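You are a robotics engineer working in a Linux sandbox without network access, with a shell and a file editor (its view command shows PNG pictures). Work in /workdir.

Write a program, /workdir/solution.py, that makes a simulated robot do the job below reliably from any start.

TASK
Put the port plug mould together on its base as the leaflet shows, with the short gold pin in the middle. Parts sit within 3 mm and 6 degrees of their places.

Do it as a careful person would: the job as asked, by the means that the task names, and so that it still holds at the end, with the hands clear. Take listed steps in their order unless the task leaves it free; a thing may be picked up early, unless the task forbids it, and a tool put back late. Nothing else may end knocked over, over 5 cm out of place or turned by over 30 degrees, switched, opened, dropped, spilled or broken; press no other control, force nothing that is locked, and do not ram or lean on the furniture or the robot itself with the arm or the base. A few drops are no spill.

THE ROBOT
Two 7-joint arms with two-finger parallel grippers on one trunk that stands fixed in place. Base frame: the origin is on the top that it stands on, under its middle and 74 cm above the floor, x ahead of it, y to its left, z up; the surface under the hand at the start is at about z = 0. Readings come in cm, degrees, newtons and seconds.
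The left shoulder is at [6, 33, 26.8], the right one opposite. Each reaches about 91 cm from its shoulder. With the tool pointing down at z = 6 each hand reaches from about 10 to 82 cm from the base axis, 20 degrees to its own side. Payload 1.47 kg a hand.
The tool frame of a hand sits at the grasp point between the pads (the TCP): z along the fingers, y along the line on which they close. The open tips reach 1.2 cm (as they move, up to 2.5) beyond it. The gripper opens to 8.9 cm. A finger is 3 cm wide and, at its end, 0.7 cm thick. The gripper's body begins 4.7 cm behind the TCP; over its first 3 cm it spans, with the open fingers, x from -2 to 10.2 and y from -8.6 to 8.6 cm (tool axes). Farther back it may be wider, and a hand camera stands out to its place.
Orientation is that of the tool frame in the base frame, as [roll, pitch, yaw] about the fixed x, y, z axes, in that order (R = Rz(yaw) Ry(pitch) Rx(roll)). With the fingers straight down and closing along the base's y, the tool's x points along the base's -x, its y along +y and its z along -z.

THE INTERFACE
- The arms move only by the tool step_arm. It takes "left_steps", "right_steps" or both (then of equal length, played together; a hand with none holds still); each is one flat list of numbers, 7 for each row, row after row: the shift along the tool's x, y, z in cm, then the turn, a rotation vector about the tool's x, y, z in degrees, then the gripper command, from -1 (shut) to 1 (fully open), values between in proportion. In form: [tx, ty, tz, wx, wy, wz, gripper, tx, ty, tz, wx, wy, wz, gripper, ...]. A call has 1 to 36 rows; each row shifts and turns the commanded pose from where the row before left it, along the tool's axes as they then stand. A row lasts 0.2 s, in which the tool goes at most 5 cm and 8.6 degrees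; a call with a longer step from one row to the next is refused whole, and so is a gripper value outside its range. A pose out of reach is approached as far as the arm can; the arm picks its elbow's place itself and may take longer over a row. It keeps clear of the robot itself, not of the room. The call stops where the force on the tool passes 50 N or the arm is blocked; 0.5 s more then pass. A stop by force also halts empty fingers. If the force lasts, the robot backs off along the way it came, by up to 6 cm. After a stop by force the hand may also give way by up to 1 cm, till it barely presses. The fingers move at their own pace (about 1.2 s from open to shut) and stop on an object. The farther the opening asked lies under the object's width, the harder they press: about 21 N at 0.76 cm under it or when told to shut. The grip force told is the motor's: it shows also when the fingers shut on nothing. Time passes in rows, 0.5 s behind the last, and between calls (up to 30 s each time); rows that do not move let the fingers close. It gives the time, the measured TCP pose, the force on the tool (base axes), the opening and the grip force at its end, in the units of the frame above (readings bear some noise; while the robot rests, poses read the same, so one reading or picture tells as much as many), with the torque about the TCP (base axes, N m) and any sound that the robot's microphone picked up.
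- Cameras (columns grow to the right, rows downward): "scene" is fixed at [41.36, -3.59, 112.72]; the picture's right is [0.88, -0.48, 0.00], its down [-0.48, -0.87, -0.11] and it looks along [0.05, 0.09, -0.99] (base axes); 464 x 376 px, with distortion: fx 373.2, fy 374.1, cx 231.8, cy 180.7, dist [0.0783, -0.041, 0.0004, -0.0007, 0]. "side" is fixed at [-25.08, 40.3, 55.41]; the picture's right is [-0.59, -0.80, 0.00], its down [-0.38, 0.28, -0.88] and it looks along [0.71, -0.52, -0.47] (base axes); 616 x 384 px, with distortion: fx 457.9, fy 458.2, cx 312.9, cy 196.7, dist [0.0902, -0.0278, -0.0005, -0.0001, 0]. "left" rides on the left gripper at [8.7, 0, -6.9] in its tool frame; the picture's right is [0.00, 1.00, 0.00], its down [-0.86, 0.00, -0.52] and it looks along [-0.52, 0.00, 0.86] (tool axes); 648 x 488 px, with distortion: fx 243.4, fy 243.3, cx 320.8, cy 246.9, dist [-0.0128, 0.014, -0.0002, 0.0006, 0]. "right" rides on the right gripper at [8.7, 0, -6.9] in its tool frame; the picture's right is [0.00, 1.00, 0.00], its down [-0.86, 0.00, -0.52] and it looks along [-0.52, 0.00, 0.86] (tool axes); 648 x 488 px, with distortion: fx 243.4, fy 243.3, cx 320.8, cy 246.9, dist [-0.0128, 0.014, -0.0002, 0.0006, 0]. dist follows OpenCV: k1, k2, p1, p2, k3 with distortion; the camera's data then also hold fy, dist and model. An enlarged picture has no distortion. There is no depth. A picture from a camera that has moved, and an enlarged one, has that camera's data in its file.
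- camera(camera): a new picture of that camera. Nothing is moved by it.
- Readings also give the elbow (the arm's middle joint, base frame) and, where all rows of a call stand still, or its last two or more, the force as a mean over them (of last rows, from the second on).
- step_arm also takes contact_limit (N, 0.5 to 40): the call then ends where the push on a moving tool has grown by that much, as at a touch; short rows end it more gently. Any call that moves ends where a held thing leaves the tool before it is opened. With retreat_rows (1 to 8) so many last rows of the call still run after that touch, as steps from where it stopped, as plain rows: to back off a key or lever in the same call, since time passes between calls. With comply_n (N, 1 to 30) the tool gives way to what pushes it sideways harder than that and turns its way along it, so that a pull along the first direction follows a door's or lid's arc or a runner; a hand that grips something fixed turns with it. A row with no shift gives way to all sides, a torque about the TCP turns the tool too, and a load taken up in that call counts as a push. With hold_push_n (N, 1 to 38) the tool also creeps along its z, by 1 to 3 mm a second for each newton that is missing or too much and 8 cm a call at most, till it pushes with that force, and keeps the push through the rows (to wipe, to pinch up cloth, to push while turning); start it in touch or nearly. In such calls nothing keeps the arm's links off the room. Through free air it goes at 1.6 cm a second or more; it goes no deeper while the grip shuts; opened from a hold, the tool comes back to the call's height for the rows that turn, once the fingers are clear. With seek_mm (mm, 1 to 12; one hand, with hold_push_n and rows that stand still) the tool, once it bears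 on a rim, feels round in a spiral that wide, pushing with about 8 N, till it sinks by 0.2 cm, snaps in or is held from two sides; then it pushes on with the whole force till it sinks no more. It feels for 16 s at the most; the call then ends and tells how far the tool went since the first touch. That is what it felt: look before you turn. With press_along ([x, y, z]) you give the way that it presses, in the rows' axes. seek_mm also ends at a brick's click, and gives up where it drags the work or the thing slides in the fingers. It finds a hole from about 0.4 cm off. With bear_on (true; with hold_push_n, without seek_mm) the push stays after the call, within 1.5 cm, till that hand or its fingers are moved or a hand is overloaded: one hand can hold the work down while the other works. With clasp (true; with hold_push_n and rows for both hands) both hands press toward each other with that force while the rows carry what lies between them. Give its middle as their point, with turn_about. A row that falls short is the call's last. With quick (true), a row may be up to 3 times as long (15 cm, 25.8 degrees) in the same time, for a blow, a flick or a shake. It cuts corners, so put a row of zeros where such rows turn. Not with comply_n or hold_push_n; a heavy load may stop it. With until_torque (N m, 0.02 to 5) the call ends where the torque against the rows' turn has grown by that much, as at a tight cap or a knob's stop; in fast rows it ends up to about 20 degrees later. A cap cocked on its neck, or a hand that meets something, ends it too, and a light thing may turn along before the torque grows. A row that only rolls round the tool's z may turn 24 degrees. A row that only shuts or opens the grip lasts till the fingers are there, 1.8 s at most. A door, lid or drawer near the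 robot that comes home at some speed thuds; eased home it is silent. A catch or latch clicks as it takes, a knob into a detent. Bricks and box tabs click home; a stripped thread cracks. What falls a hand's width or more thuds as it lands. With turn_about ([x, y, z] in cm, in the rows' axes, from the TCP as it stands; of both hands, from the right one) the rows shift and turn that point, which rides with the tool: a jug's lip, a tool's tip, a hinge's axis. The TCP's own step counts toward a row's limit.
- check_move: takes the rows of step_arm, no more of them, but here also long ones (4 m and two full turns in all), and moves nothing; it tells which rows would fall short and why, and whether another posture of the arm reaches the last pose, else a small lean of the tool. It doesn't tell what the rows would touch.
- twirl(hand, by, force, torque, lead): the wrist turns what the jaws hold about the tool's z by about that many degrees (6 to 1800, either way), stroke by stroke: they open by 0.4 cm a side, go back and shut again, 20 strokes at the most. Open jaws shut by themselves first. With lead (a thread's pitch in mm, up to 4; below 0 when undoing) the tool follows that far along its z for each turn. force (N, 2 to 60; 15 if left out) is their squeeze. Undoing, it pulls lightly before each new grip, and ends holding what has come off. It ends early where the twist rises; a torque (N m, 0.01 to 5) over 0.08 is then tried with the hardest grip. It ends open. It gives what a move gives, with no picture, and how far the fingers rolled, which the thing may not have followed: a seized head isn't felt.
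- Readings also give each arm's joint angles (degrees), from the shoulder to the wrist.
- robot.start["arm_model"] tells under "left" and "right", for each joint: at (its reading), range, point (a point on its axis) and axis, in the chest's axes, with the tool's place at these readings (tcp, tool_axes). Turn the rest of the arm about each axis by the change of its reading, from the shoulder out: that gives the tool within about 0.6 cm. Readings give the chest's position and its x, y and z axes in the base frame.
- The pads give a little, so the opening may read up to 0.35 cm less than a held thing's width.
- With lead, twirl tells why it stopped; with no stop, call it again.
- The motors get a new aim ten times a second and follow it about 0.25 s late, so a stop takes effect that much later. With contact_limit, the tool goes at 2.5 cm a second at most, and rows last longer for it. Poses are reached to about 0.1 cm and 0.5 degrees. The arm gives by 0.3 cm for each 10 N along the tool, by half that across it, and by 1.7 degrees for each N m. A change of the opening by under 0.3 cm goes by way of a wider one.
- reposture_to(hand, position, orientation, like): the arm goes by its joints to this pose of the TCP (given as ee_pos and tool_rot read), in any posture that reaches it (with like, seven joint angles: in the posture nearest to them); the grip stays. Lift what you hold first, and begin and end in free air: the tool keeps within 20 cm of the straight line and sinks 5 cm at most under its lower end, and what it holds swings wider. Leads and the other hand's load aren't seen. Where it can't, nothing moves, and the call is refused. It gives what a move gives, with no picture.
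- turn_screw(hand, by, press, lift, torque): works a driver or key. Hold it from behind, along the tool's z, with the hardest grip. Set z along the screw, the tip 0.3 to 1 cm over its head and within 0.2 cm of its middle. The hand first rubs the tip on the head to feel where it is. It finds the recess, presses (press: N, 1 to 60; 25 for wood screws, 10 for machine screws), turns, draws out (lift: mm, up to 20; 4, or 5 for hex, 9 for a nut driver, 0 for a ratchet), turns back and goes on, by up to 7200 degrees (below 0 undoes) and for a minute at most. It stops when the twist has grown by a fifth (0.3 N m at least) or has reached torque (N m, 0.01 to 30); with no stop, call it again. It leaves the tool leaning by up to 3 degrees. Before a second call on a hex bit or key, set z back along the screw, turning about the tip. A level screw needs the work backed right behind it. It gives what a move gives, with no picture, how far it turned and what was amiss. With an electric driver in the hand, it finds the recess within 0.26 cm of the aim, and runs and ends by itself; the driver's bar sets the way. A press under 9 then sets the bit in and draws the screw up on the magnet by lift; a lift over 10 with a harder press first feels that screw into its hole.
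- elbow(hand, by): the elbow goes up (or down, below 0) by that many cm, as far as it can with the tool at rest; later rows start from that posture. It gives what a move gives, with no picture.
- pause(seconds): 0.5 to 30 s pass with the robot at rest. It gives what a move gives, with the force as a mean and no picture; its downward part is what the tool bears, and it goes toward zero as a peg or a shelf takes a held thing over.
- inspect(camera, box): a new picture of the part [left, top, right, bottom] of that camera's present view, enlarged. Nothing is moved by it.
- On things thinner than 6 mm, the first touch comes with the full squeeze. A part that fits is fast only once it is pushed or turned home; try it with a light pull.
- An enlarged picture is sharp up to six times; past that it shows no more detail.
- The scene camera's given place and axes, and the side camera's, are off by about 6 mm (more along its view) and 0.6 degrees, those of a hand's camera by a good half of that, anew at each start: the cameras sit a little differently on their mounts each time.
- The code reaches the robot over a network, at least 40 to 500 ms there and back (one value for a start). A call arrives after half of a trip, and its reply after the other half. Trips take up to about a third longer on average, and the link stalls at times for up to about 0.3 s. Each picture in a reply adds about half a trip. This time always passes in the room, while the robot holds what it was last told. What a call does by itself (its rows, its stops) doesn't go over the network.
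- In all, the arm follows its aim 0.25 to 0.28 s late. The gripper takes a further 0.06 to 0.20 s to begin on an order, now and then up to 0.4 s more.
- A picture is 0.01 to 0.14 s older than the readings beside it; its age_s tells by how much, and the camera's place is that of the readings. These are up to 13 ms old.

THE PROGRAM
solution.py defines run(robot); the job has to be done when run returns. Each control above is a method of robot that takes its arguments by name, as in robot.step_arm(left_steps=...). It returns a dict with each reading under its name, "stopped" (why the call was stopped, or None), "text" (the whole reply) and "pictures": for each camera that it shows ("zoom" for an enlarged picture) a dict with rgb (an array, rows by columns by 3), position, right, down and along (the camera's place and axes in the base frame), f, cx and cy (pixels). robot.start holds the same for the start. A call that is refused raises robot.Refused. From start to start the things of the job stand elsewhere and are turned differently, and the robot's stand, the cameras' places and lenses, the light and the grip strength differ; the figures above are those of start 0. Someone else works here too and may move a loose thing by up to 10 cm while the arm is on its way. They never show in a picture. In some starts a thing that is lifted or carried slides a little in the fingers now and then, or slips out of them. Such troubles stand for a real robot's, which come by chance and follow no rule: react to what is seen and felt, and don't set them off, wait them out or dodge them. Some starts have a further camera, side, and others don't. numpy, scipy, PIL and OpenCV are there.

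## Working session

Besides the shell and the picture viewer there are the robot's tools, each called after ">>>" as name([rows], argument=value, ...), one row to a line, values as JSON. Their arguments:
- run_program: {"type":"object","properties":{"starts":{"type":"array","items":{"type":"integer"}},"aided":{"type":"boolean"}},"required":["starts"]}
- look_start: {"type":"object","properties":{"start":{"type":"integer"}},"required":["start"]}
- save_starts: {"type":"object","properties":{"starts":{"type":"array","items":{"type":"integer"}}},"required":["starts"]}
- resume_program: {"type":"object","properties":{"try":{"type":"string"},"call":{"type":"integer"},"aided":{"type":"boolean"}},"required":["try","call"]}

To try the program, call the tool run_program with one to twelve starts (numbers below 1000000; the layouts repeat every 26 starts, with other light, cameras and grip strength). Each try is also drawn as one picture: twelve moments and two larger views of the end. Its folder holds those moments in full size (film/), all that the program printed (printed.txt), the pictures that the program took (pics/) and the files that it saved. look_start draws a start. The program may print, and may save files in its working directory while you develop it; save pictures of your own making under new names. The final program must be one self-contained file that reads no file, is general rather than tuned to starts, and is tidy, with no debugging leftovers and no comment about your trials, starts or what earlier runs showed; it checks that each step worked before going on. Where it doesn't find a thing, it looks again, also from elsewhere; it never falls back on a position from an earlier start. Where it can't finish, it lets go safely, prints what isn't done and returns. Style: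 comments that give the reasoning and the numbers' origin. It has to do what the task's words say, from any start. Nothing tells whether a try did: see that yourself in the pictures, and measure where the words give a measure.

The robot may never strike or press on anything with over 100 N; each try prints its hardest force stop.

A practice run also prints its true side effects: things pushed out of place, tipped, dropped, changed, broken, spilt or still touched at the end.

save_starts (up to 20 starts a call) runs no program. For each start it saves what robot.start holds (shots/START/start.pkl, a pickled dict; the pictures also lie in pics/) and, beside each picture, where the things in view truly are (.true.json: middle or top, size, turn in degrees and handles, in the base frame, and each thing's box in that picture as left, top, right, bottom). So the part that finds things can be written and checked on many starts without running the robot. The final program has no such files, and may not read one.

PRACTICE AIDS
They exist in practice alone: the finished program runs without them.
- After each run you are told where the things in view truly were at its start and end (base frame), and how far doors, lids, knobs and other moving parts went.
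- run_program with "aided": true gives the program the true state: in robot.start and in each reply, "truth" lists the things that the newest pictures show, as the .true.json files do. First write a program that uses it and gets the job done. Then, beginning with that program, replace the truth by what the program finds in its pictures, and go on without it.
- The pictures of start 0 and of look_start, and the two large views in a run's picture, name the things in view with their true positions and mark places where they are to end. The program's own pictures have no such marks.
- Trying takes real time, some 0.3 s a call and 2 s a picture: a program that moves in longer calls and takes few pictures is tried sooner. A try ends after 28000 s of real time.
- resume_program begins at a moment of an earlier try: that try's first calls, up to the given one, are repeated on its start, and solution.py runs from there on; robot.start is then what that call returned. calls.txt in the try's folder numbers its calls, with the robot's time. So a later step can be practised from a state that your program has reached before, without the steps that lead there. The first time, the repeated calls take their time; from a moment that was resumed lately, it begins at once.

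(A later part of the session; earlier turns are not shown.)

```bash
cd /workdir && cat src/30_vision.py
```

```text
# ---------------------------------------------------------------------------
# Seeing: colour says where a thing may be, its edges say exactly where it is
# ---------------------------------------------------------------------------

class View:
    """One picture as that of an ideal pinhole camera, with what stood in its way."""

    def __init__(self, picture, mount, blockers, wood=None):
        self.told = frame(Rotation.from_matrix(np.column_stack(
            [picture["right"], picture["down"], picture["along"]])).as_matrix(), picture["position"])
        self.pose = self.told @ mount
        self.blockers = list(blockers)
        self.f = float(picture["f"])
        # The given centre counts from a pixel's corner, OpenCV from its middle.
        self.centre = np.array([picture["cx"], picture["cy"]], float) - 0.5
        self.rgb = np.ascontiguousarray(picture["rgb"])
        self.size = np.array(self.rgb.shape[1::-1])
        if np.any(picture.get("dist", 0)):
            real, ideal = (np.array([[self.f, 0, self.centre[0]], [0, fy, self.centre[1]], [0, 0, 1]])
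                           for fy in (picture.get("fy", self.f), self.f))
            maps = cv2.initUndistortRectifyMap(real, np.array(picture["dist"], float), None, ideal,
                                               tuple(int(n) for n in self.size), cv2.CV_32FC1)
            self.rgb = cv2.remap(self.rgb, *maps, cv2.INTER_CUBIC, borderMode=cv2.BORDER_REPLICATE)
        self._wood, self._slopes, self._colours, self._covered = wood, {}, None, None

    @property
    def eye(self):
        return self.pose[:3, 3]

    def project(self, points):
        """Pixels of the points, and which of them fall inside the picture."""
        local = (points - self.eye) @ self.pose[:3, :3]
        pixels = self.f * local[..., :2] / np.maximum(local[..., 2:], 1e-3) + self.centre
        return pixels, (local[..., 2] > 1) & (pixels > 2).all(-1) & (pixels < self.size - 3).all(-1)

    def zoom_at(self, point):
        """Pixels for each cm at that point."""
        return self.f / max((point - self.eye) @ self.pose[:3, 2], 1)

    def flow(self, points):
        """How each point's pixel moves with the point: n x 2 x 3."""
        local = (points - self.eye) @ self.pose[:3, :3]
        axes = self.pose[:3, :3].T
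        return (axes[:2] - (local[:, :2] / local[:, 2:])[..., None] * axes[2]) * (self.f / local[:, 2, None, None])

    def sees(self, points, others=()):
        seen = self.project(points)[1]
        # The robot's outline is known to some mm only, the measured things' exactly.
        for things, grow in ((self.blockers, 0.1), (others, -0.02)):
            for thing in things:
                seen[seen] = ~thing.hides(points[seen], self.eye, grow)
        return seen

    def slopes(self, blur=0.8):
        """Gradients of the three colours; the root evens out dark and bright parts."""
        if blur not in self._slopes:
            image = cv2.GaussianBlur(np.sqrt(self.rgb.astype(np.float32) + 8) * 20, (0, 0), blur)
            self._slopes[blur] = [cv2.Sobel(image, cv2.CV_32F, *way, scale=blur / 6.4) for way in ((1, 0), (0, 1))]
        return self._slopes[blur]

    def tints(self):
        """log(R/G), log(B/G) and log brightness of each pixel."""
        image = cv2.GaussianBlur(self.rgb.astype(np.float32), (0, 0), 0.7) + 5
        red, green, blue = cv2.split(np.log(image))
        return cv2.merge([red - green, blue - green, np.log(image.mean(2))])

    @property
    def wood(self):
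        """The table's tint in this picture: it stands for the camera's cast and exposure."""
        if self._wood is None or len(self._wood) < 3:
            tints = self.tints()[::4, ::4].reshape(-1, 3)
            tints = tints[tints[:, 2] > np.median(tints[:, 2]) - 0.5]
            usual, reaches = (WOOD, (0.2, 0.15, 0.1, 0.06)) if self._wood is None else (self._wood, (0.07,))
            found = np.append(usual, np.median(tints[:, 2]))
            for reach in reaches:
                near = length(tints[:, :2] - found[:2]) < reach
                if near.mean() > 0.02:
                    found = np.median(tints[near], 0)
            self._wood = found
        return self._wood

    def colours(self):
        """Each pixel's place in COLOURS."""
        if self._colours is None:
            tints = self.tints() - self.wood.astype(np.float32)
            nearest = np.full(tints.shape[:2], np.inf, np.float32)
            self._colours = np.zeros(tints.shape[:2], np.uint8)
            for index, samples in enumerate(COLOURS.values()):
                for red, blue, bright in samples:
                    # Light changes brightness much more than tint, so brightness counts little.
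                    gap = (tints[..., 0] - red) ** 2 + (tints[..., 1] - blue) ** 2 + 0.03 * (tints[..., 2] - bright) ** 2
                    self._colours[gap < nearest] = index
                    nearest = np.minimum(nearest, gap)
        return self._colours

    def coloured(self, points, names):
        """1 where a point shows one of these colours, 0 where another, NaN where it's unseen."""
        if self._covered is None:
            # One ray for each square of 6 pixels tells where the robot or the leaflet is in the way.
            rows, columns = (np.arange(2.5, n + 3, 6) for n in self.size[::-1])
            rays = np.insert((grid(rows, columns)[:, ::-1] - self.centre) / self.f, 2, 1, axis=1) @ self.pose[:3, :3].T
            ends = self.eye + rays * (self.eye[2] / np.maximum(-rays[:, 2:], 0.2))
            self._covered = np.zeros(len(ends), bool)
            for thing in self.blockers:
                self._covered[~self._covered] = thing.hides(ends[~self._covered], self.eye, 0.2)
            self._covered = self._covered.reshape(len(rows), -1)
        pixels, inside = self.project(points)
        x, y = np.moveaxis(np.clip(np.rint(pixels), 0, self.size - 1).astype(int), -1, 0)
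        wanted = np.array([name in names for name in COLOURS], np.float32)
        return np.where(inside & ~self._covered[y // 6, x // 6], wanted[self.colours()[y, x]], np.float32(np.nan))


def outline(thing, view, others=()):
    """The thing's edge points that the view sees: places, pixels and normals in the picture."""
    eye = moved(inverse(thing.pose), view.eye)
    local, along = thing.shape.edges(eye)
    points, along = moved(thing.pose, local), along @ thing.pose[:3, :3].T
    # An edge along the ground is blurred by its contact shadow, so it is left out.
    keep = ~thing.shape.hides(local, eye, -0.02) & ((local[:, 2] > 0.02) | (lean_of(thing.pose) > 45))
    keep &= points[:, 2] > 0.15
    keep[keep] = view.sees(points[keep], others)
    points, along = points[keep], along[keep]
    way = np.einsum("nij,nj->ni", view.flow(points), along)
    keep = length(way) > 0.15 * view.zoom_at(thing.pose[:3, 3])
    return points[keep], view.project(points[keep])[0], (way[:, ::-1] * (-1, 1))[keep] / length(way[keep])[:, None]


def nearest_edges(view, pixels, normals, reach):
    """How far along each normal the best edge lies (in pixels), and whether there is one."""
    steps = np.arange(-math.ceil(reach) - 1, math.ceil(reach) + 1.1, 0.5)
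    x, y = (pixels[:, :, None] + normals[:, :, None] * steps).astype(np.float32).transpose(1, 0, 2)
    gx, gy = (cv2.remap(slope, x, y, cv2.INTER_CUBIC) for slope in view.slopes())
    nx, ny = normals[:, None, :1], normals[:, None, 1:]
    across, along = length(gx * nx + gy * ny), length(gy * nx - gx * ny)
    before, here, after = across[:, :-2], across[:, 1:-1], across[:, 2:]
    # Grain makes slopes of up to about 2.5; a true edge is steeper and runs the right way.
    peak = (here >= before) & (here > after) & (here > 1.7 * along[:, 1:-1]) & (here > 2.5)
    best = (peak * np.sqrt(here) * np.exp(-1.4 * (steps[1:-1] / reach) ** 2)).argmax(1)
    pick = np.arange(len(pixels)), best
    before, here, after = before[pick], here[pick], after[pick]
    return steps[1:-1][best] + 0.25 * (before - after) / np.minimum(before - 2 * here + after, -1e-6), peak[pick]


def freedom(xy=0.0, z=0.0, lean=0.0, yaw=0.0):
    """How far (cm, degrees) a fit may take a pose from the expected one; 0 holds it."""
    return np.maximum([xy, xy, z, math.radians(lean), math.radians(lean), math.radians(yaw)], 1e-6)


class Fit:
    """A pose found by its edges, and the share of the visible edges that bear it out."""

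    def __init__(self, pose, share=0.0, count=0):
        self.pose, self.share, self.count = pose, share, count


def fit(thing, views, loose, others=(), reach=0.3, about=None, mount=None):
    """Draws the thing's edges onto those in the views, searching ever more narrowly.

    loose counts along and about the axes of the pose about (else level ones at the thing's foot).
    With a mount, the views' camera mount is fitted too, and changed in place.
    """
    now = Thing(thing.shape, thing.pose)
    about = shift(*thing.pose[:3, 3]) if about is None else about
    pivot, axes = about[:3, 3], about[:3, :3]
    stiff = 1 / np.concatenate([loose, MOUNT_ERROR if mount is not None else np.full(6, 1e-6)]) ** 2
    total = np.zeros(12)
    for narrowing in (1, 1, 0.5, 0.25, 0.12, 0.06, 0.06):
        rows, gaps, widths, count = [], [], [], 0
        for view in views:
            points, pixels, normals = outline(now, view, others)
            if len(points):
                # Bevels make the shapes uncertain by some 0.3 mm, however close the view.
                width = np.clip(max(reach * narrowing, 0.06) * view.zoom_at(pivot), 2, 30)
                gap, found = nearest_edges(view, pixels, normals, width)
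                pull = np.einsum("ni,nij->nj", normals, view.flow(points))
                rows.append(np.hstack([pull @ axes, cross(points - pivot, pull) @ axes, -pull @ view.pose[:3, :3],
                                       -cross(points - view.eye, pull) @ view.pose[:3, :3]])[found])
                gaps.append(gap[found])
                widths.append(np.full(found.sum(), width / 4))
                count += len(points)
        if sum(map(len, gaps)) < 6:
            return Fit(now.pose)
        rows, gaps, widths = np.vstack(rows), np.concatenate(gaps), np.concatenate(widths)
        step = np.zeros(12)
        for _ in range(5):
            # Neighbouring points err together, so each counts as if it were 5 widths uncertain.
            weighted = rows.T / (widths ** 2 + (gaps - rows @ step) ** 2) / 25
            step = np.linalg.solve(weighted @ rows + np.diag(stiff), weighted @ gaps - stiff * total)
        total += step
        now.pose = nudged(now.pose, np.append(axes @ step[:3], axes @ step[3:6]), pivot)
        if mount is not None:
            mount[:] = mount @ nudged(np.eye(4), step[6:], np.zeros(3))
            for view in views:
                view.pose = view.told @ mount
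    return Fit(now.pose, np.sum(np.abs(gaps - rows @ step) < 2.4 * widths) / count, count)


def snap(shape, poses, view, radius, others=()):
    """Slides each pose over a level disc and gives the one that lies best on the view's edges."""
    zoom = view.zoom_at(poses[0][:3, 3])
    blur = next((b for b in (0.8, 1.6, 3.2) if b > zoom * radius / 16), 6.4)
    gx, gy = view.slopes(blur)
    step = max(1.5 * blur / zoom, radius / 12)
    slides = grid(*[np.arange(-(radius // step), radius // step + 1) * step] * 2)
    slides = slides[length(slides) <= radius]
    best, best_pose = 0.0, poses[0]
    for pose in poses:
        points, pixels, normals = (a[::1 + len(a) // 150] for a in outline(Thing(shape, pose), view, others))
        if len(points) < 8:
            continue
        at = pixels[:, :, None] + view.flow(points)[:, :, :2] @ slides.T
        x, y = at.astype(np.float32).transpose(1, 0, 2)
        dx, dy = cv2.remap(gx, x, y, cv2.INTER_LINEAR), cv2.remap(gy, x, y, cv2.INTER_LINEAR)
        nx, ny = normals.T.astype(np.float32)[:, :, None, None]
        across, along = ((dx * nx + dy * ny) ** 2).sum(2), ((dy * nx - dx * ny) ** 2).sum(2)
        # Any clear edge counts about 1, so that one glaring edge can't outvote the rest.
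        scores = ((across - along) / (across + along + 60)).sum(0) / (len(points) + 10)
        if scores.max() > best:
            best, best_pose = scores.max(), shift(*slides[scores.argmax()]) @ pose
    return best_pose


def spots(kind, rest, view, low, high, most):
    """The level poses between low and high where the view shows a patch of the kind's colours and size.

    rest is the attitude in which it stands or lies on the table.
    """
    corners = moved(rest, kind.shape.corners())
    top = BASE.shape.boxes[0, 2, 1] if kind is BASE else corners[:, 2].max()
    upright_round = kind.round and lean_of(rest) < 1
    if kind.round and not upright_round:
        top /= 2
    cell = 0.25 if kind.radius < 3 else 0.5
    xs, ys = (np.arange(a, b, cell) for a, b in zip(low, high))
    patch = view.coloured(grid(xs, ys, [top]), kind.colours).reshape(len(xs), len(ys))
    half = int((length(corners[:, :2]).max() + 1.5) / cell)
    best, best_yaw = np.zeros(patch.shape, np.float32), np.zeros(patch.shape)
    for yaw in [0] if upright_round else range(0, 360 if kind.round else 180, 15):
        inside = np.zeros((2 * half + 1,) * 2, np.uint8)
        hull = cv2.convexHull(np.rint(moved(turn("z", yaw), corners)[:, 1::-1] / cell + half).astype(np.int32))
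        cv2.fillConvexPoly(inside, hull, 1)
        around = cv2.dilate(inside, np.ones((5, 5), np.uint8)) - inside
        # What is unseen counts a little against the patch, so a half hidden thing still shows.
        score = (cv2.filter2D(np.nan_to_num(patch, nan=0.3), -1, inside / inside.sum())
                 - 0.8 * cv2.filter2D(np.nan_to_num(patch, nan=0.4), -1, around / around.sum()))
        best_yaw[score > best] = yaw
        best = np.maximum(best, score)
    found = []
    while len(found) < most and best.max() > 0.2:
        i, j = np.unravel_index(best.argmax(), best.shape)
        found.append(flat(xs[i], ys[j], best_yaw[i, j]) @ rest)
        cv2.circle(best, (int(j), int(i)), int(max(1.5, kind.radius / 2) / cell), 0, -1)
    return found


def settle(kind, pose, view, others=(), radius=2.0, swing=15):
    """From a rough pose on the table to a fitted one."""
    turns = [0] if kind.round and lean_of(pose) < 1 else spaced(-swing, swing, 30 / max(kind.radius, 4))
    poses = [nudged(pose, np.radians([0, 0, 0, 0, 0, a]), pose[:3, 3]) for a in turns]
    pose = snap(kind.shape, poses, view, radius, others)
    # Far out, the arm's readings err by up to 2 mm in height. The larger a thing, the better its size tells that.
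    loose = freedom(xy=0.5, z=0.03 * kind.radius, yaw=5 * (len(poses) > 1))
    return fit(Thing(kind.shape, pose), [view], loose, others, min(0.3, radius / 2))


def colour_share(part, view, others=()):
    """How much of what the view shows of the part has its colours (NaN if it shows none of it)."""
    eye = moved(inverse(part.pose), view.eye)
    local = part.shape.skin()
    # Tops show the colour best; a part that isn't upright or has no top to speak of shows it all over.
    if part.upright and part.kind not in (GOLD_PIN, STEEL_PIN):
        local = local[local[:, 2] > part.kind.height - 0.3]
    local = local[~part.shape.hides(local, eye, -0.02)] * (0.8, 0.8, 1)
    points = moved(part.pose, local)
    shown = view.coloured(points[view.sees(points, others)], part.kind.colours)
    shown = shown[~np.isnan(shown)]
    return shown.mean() if len(shown) > 2 else math.nan


def find_leaflet(base, views):
    """The front edge of the leaflet, which faces a long side of the base; None if it isn't seen."""
    board = moved(LEAFLET_STANCE, np.vstack([grid(spaced(-20, 20, 5), [1.2], [0]),
                                             grid([-20, -10, 0, 10, 20], [4, 8, 12, 16, 22, 28], [0])]))
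    table = np.vstack([grid(spaced(-20, 20, 5), [-1.2], [0]),
                       moved(LEAFLET_STANCE, grid([-22.2, 22.2], [0.5, 2, 4, 6, 9, 12], [0]))])
    poses = np.array([base @ turn("z", side) @ flat(*place) for side in (0, 180)
                      for place in grid(spaced(-27, 27, 1.5), spaced(18, 32, 1), spaced(-12, 12, 3))])
    # Each point votes: the table's wood should show round the board, and not on it.
    votes = 0
    for view, (points, sign) in itertools.product(views, ((table, 1), (board, -1))):
        placed = points @ poses[:, :3, :3].transpose(0, 2, 1) + poses[:, None, :3, 3]
        votes += sign * np.nansum(view.coloured(placed, ("wood",)) - 0.5, 1)
    rough = poses[votes.argmax()] @ LEAFLET_STANCE
    found = fit(Thing(LEAFLET, rough), views, freedom(xy=1, yaw=3), reach=1.5)
    return found.pose @ inverse(LEAFLET_STANCE) if votes.max() > 15 and found.count > 40 else None
```

```bash
cd /workdir && cat src/40_plan.py src/50_rig.py
```

```text
# ---------------------------------------------------------------------------
# Planning: ways for one arm that keep clear of the room, the robot and the parts
# ---------------------------------------------------------------------------

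DOWN = turn("y", 180)
CARRY_HEIGHT = 14.5    # loads and finger tips travel 3 cm over the pillars


class Space:
    """What one arm must keep clear of. Its gaps are what is left over the margins, in cm."""

    def __init__(self, chain, table, room, other_arm, things):
        self.chain, self.to_table = chain, inverse(table)
        self.room, self.other_arm = room, other_arm
        self.mould = Thing(Shape([(-10, 10, -5, 5, 0, 13)]), table)
        self.tall = [thing for thing in things if moved(thing.pose, thing.shape.corners())[:, 2].max() > 5]
        self.loose = np.vstack([moved(thing.pose, thing.shape.skin()) for thing in things])
        # The leaflet and the mast get 1.2 cm, for what is not known of their places; the other arm gets 3.
        balls = [np.insert(moved(thing.pose, thing.shape.skin()), 3, 1.2, axis=1) for thing in room]
        balls += [MAST.balls + (0, 0, 0, 1.2), other_arm[0].shape.balls + (0, 0, 0, 3)]
        balls.append(np.insert(moved(other_arm[1].pose, other_arm[1].shape.corners()), 3, 5, axis=1))
        self.balls = np.vstack(balls)

    def _walls(self, points):
        local = moved(self.to_table, points)
        return np.minimum(TABLE_HIGH[1] - local[..., 1], local[..., 0] - TABLE_LOW[0])

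    def arm_gaps(self, postures, hand):
        link, radii = self.chain.link_of, self.chain.radii
        centres = self.chain.balls(postures)
        moving = centres[:, link >= 2]
        gaps = [self._walls(moving) - 1.5, moving[..., 2] - 6, self.mould.distance(moving) - 1.5]
        gaps += [thing.distance(moving) - 1.5 for thing in self.room + self.tall]
        gaps += [thing.distance(moving) - 3 for thing in self.other_arm]
        gaps = (np.min(gaps, 0) - radii[link >= 2]).min(1)
        # The wrist and the hand against the same arm's foot and shoulder.
        near, far = link <= 2, link >= 5
        apart = length(centres[:, near, None] - centres[:, None, far]) - radii[near, None] - radii[far]
        tools = self.chain.tools(postures)
        to_hand = hand.distance((centres[:, link <= 3] - tools[:, None, :3, 3]) @ tools[:, :3, :3]) - radii[link <= 3]
        return np.min([gaps, apart.min((1, 2)) - 1, to_hand.min(1) - 1.5], 0)

    def hand_gaps(self, tools, hand, margin):
        """The margin is the one to keep from the parts. Gaps over 2 cm all read 2."""
        corners = hand.corners()
        placed = corners @ tools[:, :3, :3].transpose(0, 2, 1) + tools[:, None, :3, 3]
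        gaps = np.minimum(self._walls(placed).min(1) - 1.5, 2)
        # The tips may come close to the table, so it only counts once they would touch.
        gaps[placed[..., 2].min(1) < 0.1] = -1
        balls = np.vstack([self.balls, np.insert(self.loose, 3, margin, axis=1)])
        reach = balls[:, 3:] + 2
        within = ((balls[:, :3] > placed.min((0, 1)) - reach) & (balls[:, :3] < placed.max((0, 1)) + reach)).all(1)
        balls, reach = balls[within], reach[within]
        for i, tool in enumerate(tools):
            local = (balls[:, :3] - tool[:3, 3]) @ tool[:3, :3]
            close = ((local > corners.min(0) - reach) & (local < corners.max(0) + reach)).all(1)
            if close.any():
                gaps[i] = min(gaps[i], (hand.distance(local[close]) - balls[close, 3]).min())
        return gaps

    def gaps(self, postures, hand, margin):
        return np.minimum(self.arm_gaps(postures, hand), self.hand_gaps(self.chain.tools(postures), hand, margin))

    def route(self, start, goal, hand, chance):
        """Postures to pass, with straight joint moves between them; None if there is no way."""
        ends = np.array([start, goal])
        # An end that is already inside a margin only asks that the way gets no worse than that.
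        arm_floor = min(0, self.arm_gaps(ends, hand).min() - 0.2)
        hand_floor = min(0, self.hand_gaps(self.chain.tools(ends), hand, 2).min() - 0.2)
        lowest = min(CARRY_HEIGHT - 1, self._lowest(ends, hand).min() - 0.5)

        def free(postures):
            good = (self._lowest(postures, hand) > lowest) & (self.arm_gaps(postures, hand) > arm_floor)
            if good.any():
                good[good] = self.hand_gaps(self.chain.tools(postures[good]), hand, 2) > hand_floor
            return good

        def advance(a, b):
            """How far a straight move from a gets toward b."""
            way = np.linspace(a, b, 3 + int(np.abs((b - a) * JOINT_SWEEP).sum() / 3))
            for at in range(1, len(way), 12):
                good = free(way[at:at + 12])
                if not good.all():
                    return way[max(at + good.argmin() - 2, 0)], False
            return b, True

        # Grow a tree from each end, by turns toward a random posture and toward each other, till they meet.
        trees, low, high = ([[start]], [[goal]]), self.chain.range[:, 0] + 12, self.chain.range[:, 1] - 12
        mine = [start]
        for count in range(300):
            other = min(trees[1 - count % 2], key=lambda way: length((way[-1] - mine[-1]) * JOINT_SWEEP))
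            end, met = advance(other[-1], mine[-1])
            if met:
                way = other + mine[::-1] if count % 2 else mine + other[::-1]
                break
            trees[1 - count % 2].append(other + [end])
            spread = chance.normal(size=7) * JOINT_SPREAD * chance.uniform(0.3, 1 + count / 100)
            via = np.clip(start + chance.random() * (goal - start) + spread, low, high)
            near = min(trees[1 - count % 2], key=lambda way: length((way[-1] - via) * JOINT_SWEEP))
            mine = near + [advance(near[-1], via)[0]]
            trees[1 - count % 2].append(mine)
        else:
            return None
        # Leave out every posture that the way can do without.
        route, at = [], 0
        while at < len(way) - 1:
            at = next(i for i in range(len(way) - 1, at, -1) if i == at + 1 or advance(way[at], way[i])[1])
            route.append(way[at])
        return route

    def _lowest(self, postures, hand):
        tools = self.chain.tools(postures)
        return (tools[:, 2, :3] @ hand.corners().T).min(1) + tools[:, 2, 3]

    def postures(self, tools, hand, now, chance=None):
        """Postures that reach the tool poses, as (cost, which pose, posture), the best first.

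        They are plain elbow-up ones; with chance, any that random guesses lead to.
        """
        if chance is None:
            which = np.tile(np.arange(len(tools)), 7)
            guesses = self.chain.guesses(tools[which], np.repeat((0, 20, -20, 45, -45, 75, -75), len(tools)))
        else:
            which = np.arange(400) % len(tools)
            guesses = self.chain.guesses(tools[which], 0) + chance.normal(size=(400, 7)) * (35, 25, 50, 20, 80, 40, 60)
        found, good = self.chain.solve(tools[which], guesses, swivel=chance is not None)
        # The arm is straight at 23 degrees of its fourth joint, and the wrist at 0 of its sixth.
        good &= (found[:, 3] > 36) & (np.abs(found[:, 5]) > 12) & (np.abs(found[:, ::2]).max(1) < 155)
        if not good.any():
            return []
        found, which = found[good], which[good]
        gaps = self.arm_gaps(found, hand)
        costs = (np.abs(found[:, 2]) / 40 + np.abs(found[:, 4]) / 120 + np.maximum(np.abs(found[:, 6]) - 100, 0) / 25
                 + np.maximum(55 - found[:, 3], 0) / 10 + np.maximum(found[:, 3] - 155, 0) / 10
                 + np.maximum(3 - gaps, 0) + np.abs((found - now) * JOINT_SWEEP).sum(1) / 150)
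        return [(costs[i], which[i], found[i]) for i in np.argsort(costs) if gaps[i] > 0]

    def follow(self, posture, tools, hand):
        """The posture after the tool has passed these poses, or None if the arm can't or would touch."""
        way = [posture]
        for tool in tools:
            found, good = self.chain.solve(tool[None], [way[-1]])
            if not good[0] or found[0, 3] < 33:
                return None
            way.append(found[0])
        return way[-1] if self.arm_gaps(np.array(way), hand).min() > 0 else None


# Roughly how far each joint swings the hand, in cm for a degree; and how widely to try it for a way round.
JOINT_SWEEP = np.array([1.0, 1.0, 0.7, 0.8, 0.4, 0.4, 0.2])
JOINT_SPREAD = np.array([20, 20, 25, 25, 20, 20, 30])


class Grip:
    """A tool pose that holds a part between the pads, and how wide it is there."""

    def __init__(self, tool, width):
        self.tool, self.width = tool, width


class Visit:
    """A checked way for a hand to a grip: to the posture, straight to the knee, then plumb down.

    high and knee are shifts from the grip; at the knee the finger tips are just over the part.
    """

    def __init__(self, cost, hand, grip, opening, posture, high, knee):
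        self.cost, self.hand, self.grip, self.opening = cost, hand, grip, opening
        self.posture, self.high, self.knee = posture, high, knee


def laden(hand, part, tool):
    """The hand's shape with a box round the part that it holds at that tool pose."""
    corners = moved(inverse(tool) @ part.pose, part.shape.corners())
    return Shape(np.vstack([hand.boxes, [np.column_stack([corners.min(0), corners.max(0)])]]))


def pinch(middle, top, deepest, yaw, tilt, width):
    """The tool pose whose pads reach down to deepest, and touch a part evenly about its middle."""
    tool = turn("z", yaw) @ DOWN @ turn("y", tilt)
    pad = moved(tool, grid(spaced(-1.6, 1.6, 0.1), [0], finger_tips(width) - spaced(0, 4, 0.1)))
    rise = deepest - pad[:, 2].min()
    touching = pad[pad[:, 2] + rise <= top]
    return shift(*(middle[:2] - touching[:, :2].mean(0)), rise) @ tool


def grips(part, tilt):
    """The ways to hold a standing part, with the hand leaning by tilt about the pads' line."""
    kind, middle = part.kind, part.pose[:3, 3]
    top = middle[2] + kind.height
    # A leaning pad touches with a corner only, so it goes deeper where the part allows.
    deepest = top - min(kind.bite + abs(tilt) / 45 * (kind is not INSERT), kind.height - 0.18)
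    if kind.round:
        ways = [(yaw, kind.width) for yaw in range(0, 360, 15)]
    else:
        ways = [(yaw_of(part.pose) + yaw, kind.width) for yaw in (0, 180)]
        if kind is SPACER:
            ways += [(yaw + 90, 2.6) for yaw, _ in ways]
    return [Grip(pinch(middle, top, deepest, yaw, tilt, width), width) for yaw, width in ways]


def best_visit(space, hand, now, part, choices, margin=0.25, plays=(0.75, 0.45), chance=None):
    """The best of the grips that this hand can come down to and leave with the part, or None.

    plays are the gaps to try between each open pad and the part.
    """
    best = None
    for width, play in itertools.product({grip.width for grip in choices}, plays):
        opening = min(width + 2 * play, FULL_OPENING)
        shape = gripper(opening)
        usable = [grip for grip in choices if grip.width == width]
        tools = np.array([grip.tool for grip in usable])
        gaps = np.minimum(space.hand_gaps(tools, shape, margin), space.hand_gaps(tools, gripper(width), margin))
        usable, tools, gaps = list(itertools.compress(usable, gaps > 0)), tools[gaps > 0], gaps[gaps > 0]
        if not usable:
            continue
        options = [(cost + 2 * max(1 - gaps[i], 0) + 4 * (plays[0] - play), usable[i], posture)
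                   for cost, i, posture in space.postures(tools, shape, now, chance)]
        for cost, grip, posture in sorted(options, key=lambda option: option[0])[:20]:
            if best and cost > best.cost:
                break
            for knee, high in ways_up(part, grip, space.mould.pose[:2, 3]):
                line = np.array([shift(*offset) @ grip.tool for offset in (knee / 2, *np.linspace(knee, high, 13))])
                # Straight up, a part stays within its own outline; on a slant it needs checking.
                swept = laden(shape, part, grip.tool) if high[:2].any() else shape
                top = space.follow(posture, line[1::4], shape)
                if top is not None and space.hand_gaps(line, swept, margin).min() > 0:
                    best = Visit(cost, hand, grip, opening, top, high, knee)
                    break
    return best


def ways_up(part, grip, middle):
    """Knees and ends of ways up to carrying height: plumb, or slanting toward the table's middle or the wrist."""
    heights = moved(part.pose, part.shape.corners())[:, 2]
    tips = moved(grip.tool, gripper(grip.width).corners())[:, 2].min()
    knee = np.array([0, 0, heights.max() + 1 - tips])
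    rise = max(CARRY_HEIGHT - min(tips, heights.min()), 5)
    inward, back = middle - grip.tool[:2, 3], -grip.tool[:2, 2]
    slants = [np.zeros(2)]
    if length(inward) > 20:
        slants += [inward / length(inward) * share for share in (0.3, 0.8)]
    if length(back) > 0.1:
        slants += [back * 0.6, back * 1.3]
    return [(knee, np.append(slant * (rise - knee[2]), rise)) for slant in slants]


# ---------------------------------------------------------------------------
# The robot's controls, in terms of poses
# ---------------------------------------------------------------------------

class Setback(Exception):
    """A step didn't work out; the job takes a fresh look and tries it again."""


class Rig:
    def __init__(self, robot):
        self.robot, self.now = robot, robot.start
        self.chains = {hand: Chain(robot.start, hand) for hand in HANDS}
        self.aims = {hand: self.tool(hand) for hand in HANDS}
        self.openings = dict.fromkeys(HANDS, FULL_OPENING)
        self.screens = [Thing(MAST)]    # fixed things that stand in the cameras' way
        self.mounts = {camera: np.eye(4) for camera in robot.start["pictures"]}
        self.first = {camera: View(picture, np.eye(4), self._blockers(camera))
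                      for camera, picture in robot.start["pictures"].items()}
        self.lenses = {hand: inverse(self.tool(hand)) @ self.first[hand].told for hand in HANDS}

    def tool(self, hand):
        return frame(Rotation.from_euler("xyz", self.now[hand + "_tool_rot"], degrees=True).as_matrix(),
                     self.now[hand + "_ee_pos"])

    def posture(self, hand):
        return np.array(self.now[hand + "_joint angles"], float)

    def width(self, hand):
        return float(np.clip(self.now[hand + "_gripper_width"], 0, FULL_OPENING))

    def body(self, hand, shape=gripper):
        """The arm and its hand as things."""
        chain = self.chains[hand]
        balls = np.column_stack([chain.balls(self.posture(hand)[None])[0], chain.radii])
        return [Thing(Shape(balls=balls)), Thing(shape(self.width(hand)), self.tool(hand))]

    def _blockers(self, camera):
        return self.screens + [thing for hand in HANDS
                               for thing in self.body(hand, fingers_and_nose if hand == camera else gripper)]

    def look(self, camera, points=None):
        """A new picture: the whole view, or one enlarged round these points (None if they are out of sight)."""
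        first = self.first[camera]
        if points is None:
            picture = self.robot.camera(camera=camera)["pictures"][camera]
        else:
            pose = (self.tool(camera) @ self.lenses[camera] if camera in HANDS else first.told) @ self.mounts[camera]
            local = moved(inverse(pose), points)
            pixels = first.f * local[:, :2] / np.maximum(local[:, 2:], 1) + first.centre
            if not ((local[:, 2] > 1) & (pixels > 0).all(1) & (pixels < first.size).all(1)).any():
                return None
            low, high = np.clip([pixels.min(0), pixels.max(0)], 0, first.size)
            # Pictures are sharp up to six times.
            size = first.size * np.clip(((high - low + 12) / first.size).max(), 1 / 6, 0.98)
            corner = np.clip((low + high - size) / 2, 0, first.size - size)
            box = [int(n) for n in (*corner, *(corner + size))]
            picture = self.robot.inspect(camera=camera, box=box)["pictures"]["zoom"]
        view = View(picture, self.mounts[camera], self._blockers(camera), first.wood[:2])
        if camera in HANDS:
            # The arm settles by some 0.5 mm after a call; the picture's own data have its present place.
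            view.tool = view.told @ inverse(self.lenses[camera])
        return view

    def look_at(self, camera, *things, border=1.0):
        corners = np.vstack([moved(thing.pose, thing.shape.corners()) for thing in things])
        return self.look(camera, (corners[:, None] + grid([-border, border], [-border, border], [0])).reshape(-1, 3))

    def felt(self, hand):
        """The force on the resting hand, as a mean over half a second."""
        self.now = self.robot.pause(seconds=0.5)
        return np.array(self.now[hand + "_force"], float)

    def rows(self, hand, poses, **options):
        """Takes the aim through these poses, one to a row. Gives why the arm stopped, or None."""
        command = 2 * self.openings[hand] / FULL_OPENING - 1
        for at in range(0, len(poses), 36):
            way, numbers = [self.aims[hand], *poses[at:at + 36]], []
            for before, after in zip(way, way[1:]):
                step = inverse(before) @ after
                numbers += [*step[:3, 3], *twist(step), command]
            self.now = self.robot.step_arm(**{hand + "_steps": [float(n) for n in numbers]}, **options)
            tool, stop = self.tool(hand), self.now["stopped"]
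            if not stop and length(way[-1][:3, 3] - tool[:3, 3]) < 0.6:
                self.aims[hand] = way[-1]
                continue
            self.aims[hand] = tool
            if "on the row's line" in self.now["text"]:
                # After a touch the aim stays on the way, as far along as the tool got.
                fine = [a + (b - a) * share for a, b in zip(way, way[1:]) for share in np.linspace(0, 1, 21)]
                nearest = min(fine, key=lambda pose: length(pose[:3, 3] - tool[:3, 3]))
                self.aims[hand] = frame(Rotation.from_matrix(nearest[:3, :3]).as_matrix(), nearest[:3, 3])
            return stop or "the hand fell short"
        return None

    def line(self, hand, goal, pace=2.5, **options):
        """Moves straight to the goal, at about pace cm a row; a fast move sets off and ends gently."""
        start = self.aims[hand]
        way = np.append(goal[:3, 3] - start[:3, 3], np.radians(twist(goal @ inverse(start))))
        count = math.ceil(max(length(way[:3]) / pace, math.degrees(length(way[3:])) / 6, 1))
        steps = [0.3, 0.6] + [1] * (count - 1) + [0.6, 0.3] if count > 1 and pace > 1 else [1] * count
        shares = np.cumsum(steps) / np.sum(steps)
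        return self.rows(hand, [nudged(start, way * share, start[:3, 3]) for share in shares], **options)

    def offset(self, hand, goal):
        """The aim that brings the hand to the goal if it stays as far off its aim as it is now.

        The arm ignores changes under 1 mm, so such corrections ride on longer moves.
        """
        tool, aim = self.tool(hand), self.aims[hand]
        return frame(aim[:3, :3] @ tool[:3, :3].T @ goal[:3, :3], goal[:3, 3] + aim[:3, 3] - tool[:3, 3])

    def open(self, hand, opening):
        """Opens or shuts the fingers; a row that does only that lasts till they are there."""
        self.openings[hand] = min(opening, FULL_OPENING)
        self.rows(hand, [self.aims[hand]])

    def swing(self, hand, goal):
        """A straight joint move, cut into pieces that reposture_to takes as they are."""
        chain, start = self.chains[hand], self.posture(hand)
        for count in range(1, 9):
            places = chain.tools(np.linspace(start, goal, 8 * count + 1))[:, :3, 3]
            pieces = [places[8 * i:8 * i + 9] for i in range(count)]
            # It picks another way if the tool would stray 20 cm from the line or sink 5 cm under its lower end.
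            if all(length(piece - np.linspace(piece[0], piece[-1], 9)).max() < 12
                   and piece[:, 2].min() > piece[::8, 2].min() - 3 for piece in pieces):
                break
        for posture in np.linspace(start, goal, count + 1)[1:]:
            tool = chain.tools(posture[None])[0]
            try:
                self.now = self.robot.reposture_to(
                    hand=hand, position=tool[:3, 3].tolist(), like=posture.tolist(),
                    orientation=Rotation.from_matrix(tool[:3, :3]).as_euler("xyz", degrees=True).tolist())
            except self.robot.Refused as refusal:
                return str(refusal)
            self.aims[hand] = self.tool(hand) if self.now["stopped"] else tool
            if self.now["stopped"]:
                return self.now["stopped"]
        return None
```

```bash
cd /workdir && cat src/60_scene.py src/70_hands.py
```

```text
# ---------------------------------------------------------------------------
# Knowing where everything is, and getting about in it
# ---------------------------------------------------------------------------

# Upper arm upright, hand high and turned a little inward: clear of the wall and of the other arm's work.
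PARKED = np.array([15.0, 0, 0, 55, 0, 115, 0])
# The most telling colours and the largest things first, so that their likes aren't taken for smaller ones.
LOOSE_KINDS = (RACK, CAVITY, COVER, RETAINER, CORE, EJECTOR, SPACER, RING, BUSH, INSERT, SPRING)
PINS = (GOLD_PIN, STEEL_PIN)


class Scene:
    def __init__(self, robot):
        self.rig = Rig(robot)
        self.chance = np.random.default_rng(0)
        self.base = Part(BASE, None)
        self.room = []
        self.loose, self.placed = [], []
        # The part in a hand, its pose in the tool frame, and its width between the pads.
        self.held = self.hold = self.span = None
        self.bases = {}         # the base's pose as each calibrated hand sees it

    @property
    def table(self):
        """The base's pose, with y toward the wall."""
        return self.base.pose

    def things(self, *but):
        return [thing for thing in [self.base] + self.placed + self.loose if thing not in but]

    def rebase(self, pose):
        """Takes a new measure of the base; what has been placed on it goes along."""
        change = pose @ inverse(self.table)
        for part in [self.base] + self.placed:
            part.pose = change @ part.pose

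    # -- getting about ------------------------------------------------------

    def space(self, hand, *but, other_parked=False):
        other = HANDS[hand == "left"]
        body = self.rig.body(other)
        if other_parked:
            chain = self.rig.chains[other]
            body = [Thing(Shape(balls=np.column_stack([chain.balls(PARKED[None])[0], chain.radii]))),
                    Thing(gripper(FULL_OPENING), chain.tools(PARKED[None])[0])]
        return Space(self.rig.chains[hand], self.table, self.room, body, self.things(*but))

    def travel(self, hand, posture):
        """Takes the arm to a posture by a checked way, with the other arm parked."""
        if posture is not PARKED:
            self.park(HANDS[hand == "left"])
        shape = gripper(self.rig.width(hand))
        if self.held:
            shape = laden(shape, self.held, self.rig.tool(hand))
        route = self.space(hand).route(self.rig.posture(hand), posture, shape, self.chance)
        if route is None:
            raise Setback(f"no way for the {hand} arm")
        for via in route:
            stop = self.rig.swing(hand, via)
            if stop:
                raise Setback(stop)

    def park(self, hand):
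        if length(self.rig.tool(hand)[:3, 3] - self.rig.chains[hand].tools(PARKED[None])[0, :3, 3]) > 3:
            self.travel(hand, PARKED)

    def aim_camera(self, hand, point, distance, stances):
        """Brings the hand's camera to look at the point, from the best of the stances (heading, tilt).

        At heading 0 the camera is on the hand's far side. Gives whether one of them could be reached.
        """
        rig = self.rig
        away = point - rig.chains[hand].shoulder
        tools = []
        for heading, tilt in stances:
            tool = turn("z", math.degrees(math.atan2(away[1], away[0])) + 180 + heading) @ DOWN @ turn("y", tilt)
            lens = tool @ rig.lenses[hand]
            tools.append(shift(*(point - distance * lens[:3, 2] - lens[:3, 3])) @ tool)
        tools, shape = np.array(tools), gripper(rig.width(hand))
        space = self.space(hand, other_parked=True)
        tools = tools[space.hand_gaps(tools, shape, 2) > 0]
        options = space.postures(tools, shape, rig.posture(hand)) if len(tools) else []
        if options:
            self.travel(hand, options[0][2])
        return bool(options)

    # -- the fixed things ---------------------------------------------------

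    def find_room(self):
        """Finds the base and the leaflet; the wall and the table's edges follow from them."""
        rig = self.rig
        views = rig.first
        for attempt in range(3):
            found = [(settle(BASE, pose, view), camera) for camera, view in views.items()
                     for pose in spots(BASE, np.eye(4), view, (10, -50), (90, 50), 3)]
            # The hand cameras are nearer and better placed than the fixed ones, so they come first.
            found = [(f.share + (camera in HANDS), f.pose) for f, camera in found if f.share > 0.6 and f.count > 180]
            base = max(found, key=lambda f: f[0])[1] if found else None
            leaflet = None if base is None else find_leaflet(base, [views[c] for c in views if c != "side"])
            if leaflet is not None:
                self.base.pose = base if (inverse(base) @ leaflet)[1, 3] > 0 else base @ turn("z", 180)
                self.room = [Thing(LEAFLET, leaflet @ LEAFLET_STANCE), Thing(LEAFLET_FOOT, leaflet), Thing(MAST)]
                rig.screens = self.room
                return
            # Nothing is known of the room yet, but straight up is free, and gives a wider view.
            for hand in HANDS:
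                rig.line(hand, shift(z=6) @ rig.aims[hand])
            views = {camera: rig.look(camera) for camera in views}
        raise Setback("the base and the leaflet are not to be seen")

    def calibrate(self, hand):
        """Finds how the hand's camera really sits, from the base seen from all round.

        Turning the hand shows the camera's offset; leaning it and changing the distance show its tilt.
        """
        if hand in self.bases:
            return
        rig, views = self.rig, []
        self.park(HANDS[hand == "left"])
        rig.open(hand, FULL_OPENING)
        base = Thing(BASE.shape, self.table)
        for heading, tilt, distance in ((-110, 0, 27), (-55, -25, 36), (0, 0, 25), (0, 20, 38), (55, -25, 26), (110, 0, 34)):
            stances = [(heading + change, tilt) for change in (0, -20, 20)]
            if self.aim_camera(hand, moved(self.table, (0, 0, 4)), distance, stances):
                views.append(rig.look_at(hand, base))
        for reach in (1.0, 0.2):
            found = fit(base, views, freedom(xy=1, z=0.05, yaw=2), self.loose + self.placed, reach, mount=rig.mounts[hand])
            base.pose = found.pose
        if len(views) < 3 or found.share < 0.55:
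            rig.mounts[hand][:] = np.eye(4)
            raise Setback(f"the {hand} camera could not be calibrated")
        self.bases[hand] = base.pose
        self.rebase(base.pose)

    # -- the loose things ---------------------------------------------------

    def missing(self):
        """The kinds of which some part is not accounted for."""
        known = [part.kind for part in self.loose + self.placed + [self.held] if part]
        wanted = [RACK] + [step.kind for step in STEPS]
        return [kind for kind in LOOSE_KINDS + PINS if known.count(kind) < wanted.count(kind)]

    def on_table(self, place):
        local = moved(inverse(self.table), place)[..., :2]
        return (local > TABLE_LOW).all(-1) & (local < TABLE_HIGH).all(-1)

    def overlaps(self, part, depth=0.4):
        middle = (0, 0, part.kind.height / 2)
        points = moved(part.pose, np.vstack([part.shape.skin(), middle]))
        return any(thing.distance(points).min() < -depth for thing in self.things(part) + self.room)

    def spot_parts(self, camera):
        """Looks for the missing parts from where the camera is: the whole view first, then each likely spot closely."""
        wide = self.rig.look(camera)
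        corners = moved(self.table, grid(*zip(TABLE_LOW, TABLE_HIGH), [0]))[:, :2]
        for kind in LOOSE_KINDS:
            for rough in spots(kind, np.eye(4), wide, corners.min(0), corners.max(0), 12) if kind in self.missing() else ():
                middle = rough[None, :3, 3] + (0, 0, 0.3)
                if not self.on_table(middle[0]) or any(t.distance(middle)[0] < 0.3 for t in self.things() + self.room):
                    continue
                view = self.rig.look_at(camera, Thing(kind.shape, rough), border=3)
                if view is None:
                    continue
                found = settle(kind, rough, view, self.things(), swing=90 if kind is SPACER else 15)
                part = Part(kind, found.pose)
                if self.bears_out(part, found, view) and not self.overlaps(part):
                    self.loose.append(part)
                    if kind not in self.missing():
                        break
        self.spot_pins(camera)

    def spot_pins(self, camera):
        rack = next((part for part in self.loose if part.kind is RACK), None)
        if rack is None or not set(PINS) & set(self.missing()):
            return
        for x, y in RACK_HOLES:
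            pose = rack.pose @ shift(x, y, RACK_FLOOR)
            if any(length(part.pose[:3, 3] - pose[:3, 3]) < 1 for part in self.loose):
                continue
            view = self.rig.look_at(camera, Thing(STEEL_PIN.shape, pose))
            for kind in PINS:
                if view is not None and kind in self.missing():
                    found = settle(kind, pose, view, self.things(), radius=0.4)
                    part = Part(kind, found.pose, RACK_FLOOR)
                    if self.bears_out(part, found, view):
                        self.loose.append(part)
                        break

    def bears_out(self, part, found, view):
        """Whether the view shows the part there. True fits have 0.7 and more of their edges, false ones under 0.5."""
        return found.share > 0.6 and found.count > 20 and colour_share(part, view, self.things(part)) > 0.35

    def survey(self, hand):
        """Looks over the table, from one place after another, till every part is found."""
        self.calibrate(hand)
        stances = [(heading, tilt) for heading in range(-120, 121, 30) for tilt in (-25, -10)]
        for x, y in ((0, 5), (30, 0), (-30, 0), (40, 20), (-40, 20), (40, -20), (-40, -20)):
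            if not self.missing():
                return
            if self.aim_camera(hand, moved(self.table, (x, y, 0)), 48, stances):
                self.spot_parts(hand)


# ---------------------------------------------------------------------------
# Handling: taking a part up and setting it down
# ---------------------------------------------------------------------------

TOUCH = 4            # N: well over the force readings' noise of about 1 N
SIDEWAYS_GIVE = 0.015    # cm that the arm gives for each N across the tool


class Handler(Scene):
    def refit(self, camera, part):
        """Looks closely at a loose part. Gives whether it is there, or None if it is hidden."""
        view, others = self.rig.look_at(camera, part), self.things(part)
        if view is None or len(outline(part, view, others)[0]) <= 20:
            return None
        found = settle(part.kind, part.resting(), view, others, radius=0.8, swing=3)
        if found.share > 0.55:
            part.pose = found.pose
        return found.share > 0.55

    def check_round(self, hand, place):
        """Makes sure that the parts round a place are still where they were; one may have been moved by 10 cm."""
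        wide, gone = self.rig.look(hand), []
        for part in self.loose:
            others = self.things(part)
            if part.distance(place[None])[0] < 20 and len(outline(part, wide, others)[0]) > 20:
                found = fit(part, [wide], freedom(xy=0.2, yaw=1), others)
                if not self.bears_out(Part(part.kind, found.pose), found, wide) and self.refit(hand, part) is False:
                    gone.append(part)
        if gone:
            self.forget(*gone)
            self.spot_parts(hand)
            raise Setback(f"the {gone[0].kind.name} has been moved")

    def forget(self, *parts):
        self.loose = [part for part in self.loose if part not in parts]

    def move(self, hand, goal):
        """A move through what should be free air, which ends at a touch."""
        stop = self.rig.line(hand, self.rig.offset(hand, goal), contact_limit=TOUCH)
        if stop:
            raise Setback(stop)

    def take(self, part, visit):
        """Comes down to the part, looking again on the way, and lifts it."""
        rig, hand, kind = self.rig, visit.hand, part.kind
        hold = inverse(visit.grip.tool) @ part.pose
        rig.open(hand, visit.opening)
        self.travel(hand, visit.posture)
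        self.check_round(hand, part.pose[:3, 3])
        for offset in (visit.knee, np.zeros(3), None):
            if self.refit(hand, part) is False:
                self.forget(part)
                raise Setback(f"the {kind.name} is not where it was")
            if offset is not None:
                self.move(hand, shift(*offset) @ part.pose @ inverse(hold))
        rig.open(hand, 0)
        self.forget(part)
        # The pads bring the part to their middle.
        self.held, self.hold, self.span = part, inverse(rig.tool(hand)) @ part.pose, visit.grip.width
        self.hold[1, 3] = 0
        start = rig.aims[hand]
        log('gripped', kind.name, rig.width(hand), rig.now[hand + '_gripper_force'], self.hold[:3,3]-hold[:3,3])
        rig.line(hand, shift(*visit.knee) @ start, pace=0.5)
        rig.line(hand, shift(*visit.high) @ start)
        self.see_held(hand)

    def see_held(self, hand, *more):
        """Measures how the part sits in the fingers, in a picture that also shows the other things."""
        part = self.held
        if abs(self.rig.width(hand) - self.span) > 0.4:
            raise Setback(f"the {part.kind.name} has left the fingers")
        part.pose = self.rig.tool(hand) @ self.hold
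        view = self.rig.look_at(hand, part, *more)
        part.pose = view.tool @ self.hold
        # It most likely sits as it did. If it has slid, it did so in the pads' plane.
        still, slid = (fit(part, [view], np.array(loose), self.things(), about=view.tool)
                       for loose in ((0.03, 0.03, 0.01, 0.002, 0.002, 0.003), (0.3, 0.05, 0.3, 0.005, 0.1, 0.01)))
        found = slid if slid.share > still.share + 0.1 else still
        part.pose, self.hold = found.pose, inverse(view.tool) @ found.pose
        log('hold', self.hold[:3, 3], self.hold[:3, 2], 'slid' if found is slid else '')
        return view

    def seat_visit(self, hand, step, hold, width):
        """The way to set a part on its seat from that hold, or None."""
        seat = self.table @ shift(step.x, 0, step.foot)
        # Only the bush and the ring stand clear of pins and pillars; all else is held from the long sides.
        yaws = range(0, 360, 30) if step.kind in (BUSH, RING) else (0, 180)
        heading = yaw_of(inverse(hold) @ turn("z", 90)) - 90 if step.kind.round else 0
        choices = [Grip(seat @ turn("z", yaw - heading) @ inverse(hold), width) for yaw in yaws]
        return best_visit(self.space(hand, other_parked=True), hand, self.rig.posture(hand),
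                          Part(step.kind, seat), choices, margin=0.05, plays=(0.4,))

    def see_mould(self, hand, view, host):
        """Measures the base and the host in this view. Each arm's readings have their own bias of about 1 mm."""
        for thing in dict.fromkeys((self.base, host)):
            found = fit(thing, [view], freedom(xy=0.1, z=0.03, yaw=0.3), self.things(thing) + [self.held] * bool(self.held))
            if found.share > 0.6 and found.count > 20:
                if thing is self.base:
                    self.bases[hand] = found.pose
                    self.rebase(found.pose)
                thing.pose = found.pose

    def host_of(self, step):
        return next(part for part in [self.base] + self.placed if part.kind is step.host)

    def seat(self, hand, step):
        rig, part, host = self.rig, self.held, self.host_of(step)
        self.rebase(self.bases[hand])
        visit = self.seat_visit(hand, step, self.hold, self.span)
        if visit is None:
            raise Setback("no way to seat")
        part.pose = rig.tool(hand) @ self.hold
        self.travel(hand, visit.posture)
        yaw = yaw_of(inverse(self.table) @ visit.grip.tool @ self.hold)
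        for rise, shown in ((2.0, self.base), (0.8, host), (0.3, host)):
            self.see_mould(hand, self.see_held(hand, shown), host)
            foot = moved(host.pose, (step.x, 0, step.entry + rise - host.foot))
            self.move(hand, flat(*foot[:2], yaw_of(host.pose) + yaw, foot[2]) @ inverse(self.hold))
        self.push_home(hand, step, host.pose[2, 3] + step.foot - host.foot)
        rig.open(hand, visit.opening)
        self.held = None
        self.move(hand, shift(*visit.high) @ rig.tool(hand))
        if not self.check_seat(hand, step):
            raise Setback(f"the {part.kind.name} is not on its seat")

    def push_home(self, hand, step, home):
        """Lowers the part till it bears on its seat, feeling for the way where it catches."""
        rig, part = self.rig, self.held
        tare, left = rig.felt(hand), math.inf
        for attempt in range(6):
            before, left = left, (rig.tool(hand) @ self.hold)[2, 3] - home
            stop = rig.line(hand, shift(z=-left - 0.4) @ rig.aims[hand], pace=0.3, contact_limit=TOUCH + 2 * attempt)
            left = (rig.tool(hand) @ self.hold)[2, 3] - home
            log('lowered', part.kind.name, _p(inverse(self.table) @ rig.tool(hand) @ self.hold), f'left {left:.2f}', bool(stop))
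            if left > 0.2:
                self.see_held(hand)
                left = part.pose[2, 3] - home
            if left < 0.2:
                return
            push = (rig.felt(hand) - tare)[:2]
            log('caught', push)
            if length(push) > 1.5 or left < before - 0.3:
                # A taper or a bore pushes it aside: go with the push, backing off a little.
                rig.line(hand, shift(*(push * SIDEWAYS_GIVE), 0.3) @ rig.aims[hand])
            else:
                rig.rows(hand, [rig.aims[hand]] * 3, hold_push_n=8, seek_mm=3, press_along=(-rig.aims[hand][2, :3]).tolist())
        raise Setback(f"the {part.kind.name} doesn't go home")

    def check_seat(self, hand, step):
        """Whether the hand's camera shows the part on its seat; if so, it counts as placed."""
        host = self.host_of(step)
        view = self.rig.look_at(hand, host)
        self.see_mould(hand, view, host)
        part = Part(step.kind, host.pose @ shift(step.x, 0, step.foot - host.foot), step.foot)
        found = fit(part, [view], freedom(xy=0.1, z=0.03 * step.kind.radius, yaw=0 if step.kind.round else 1), self.things())
        log('seated', part.kind.name, (inverse(part.pose) @ found.pose)[:3, 3], found.share, found.count, colour_share(Part(part.kind, found.pose), view, self.things()))
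        if found.share < 0.55 or length(found.pose[:3, 3] - part.pose[:3, 3]) > 0.25:
            return False
        part.pose = found.pose
        self.placed.append(part)
        return True
```

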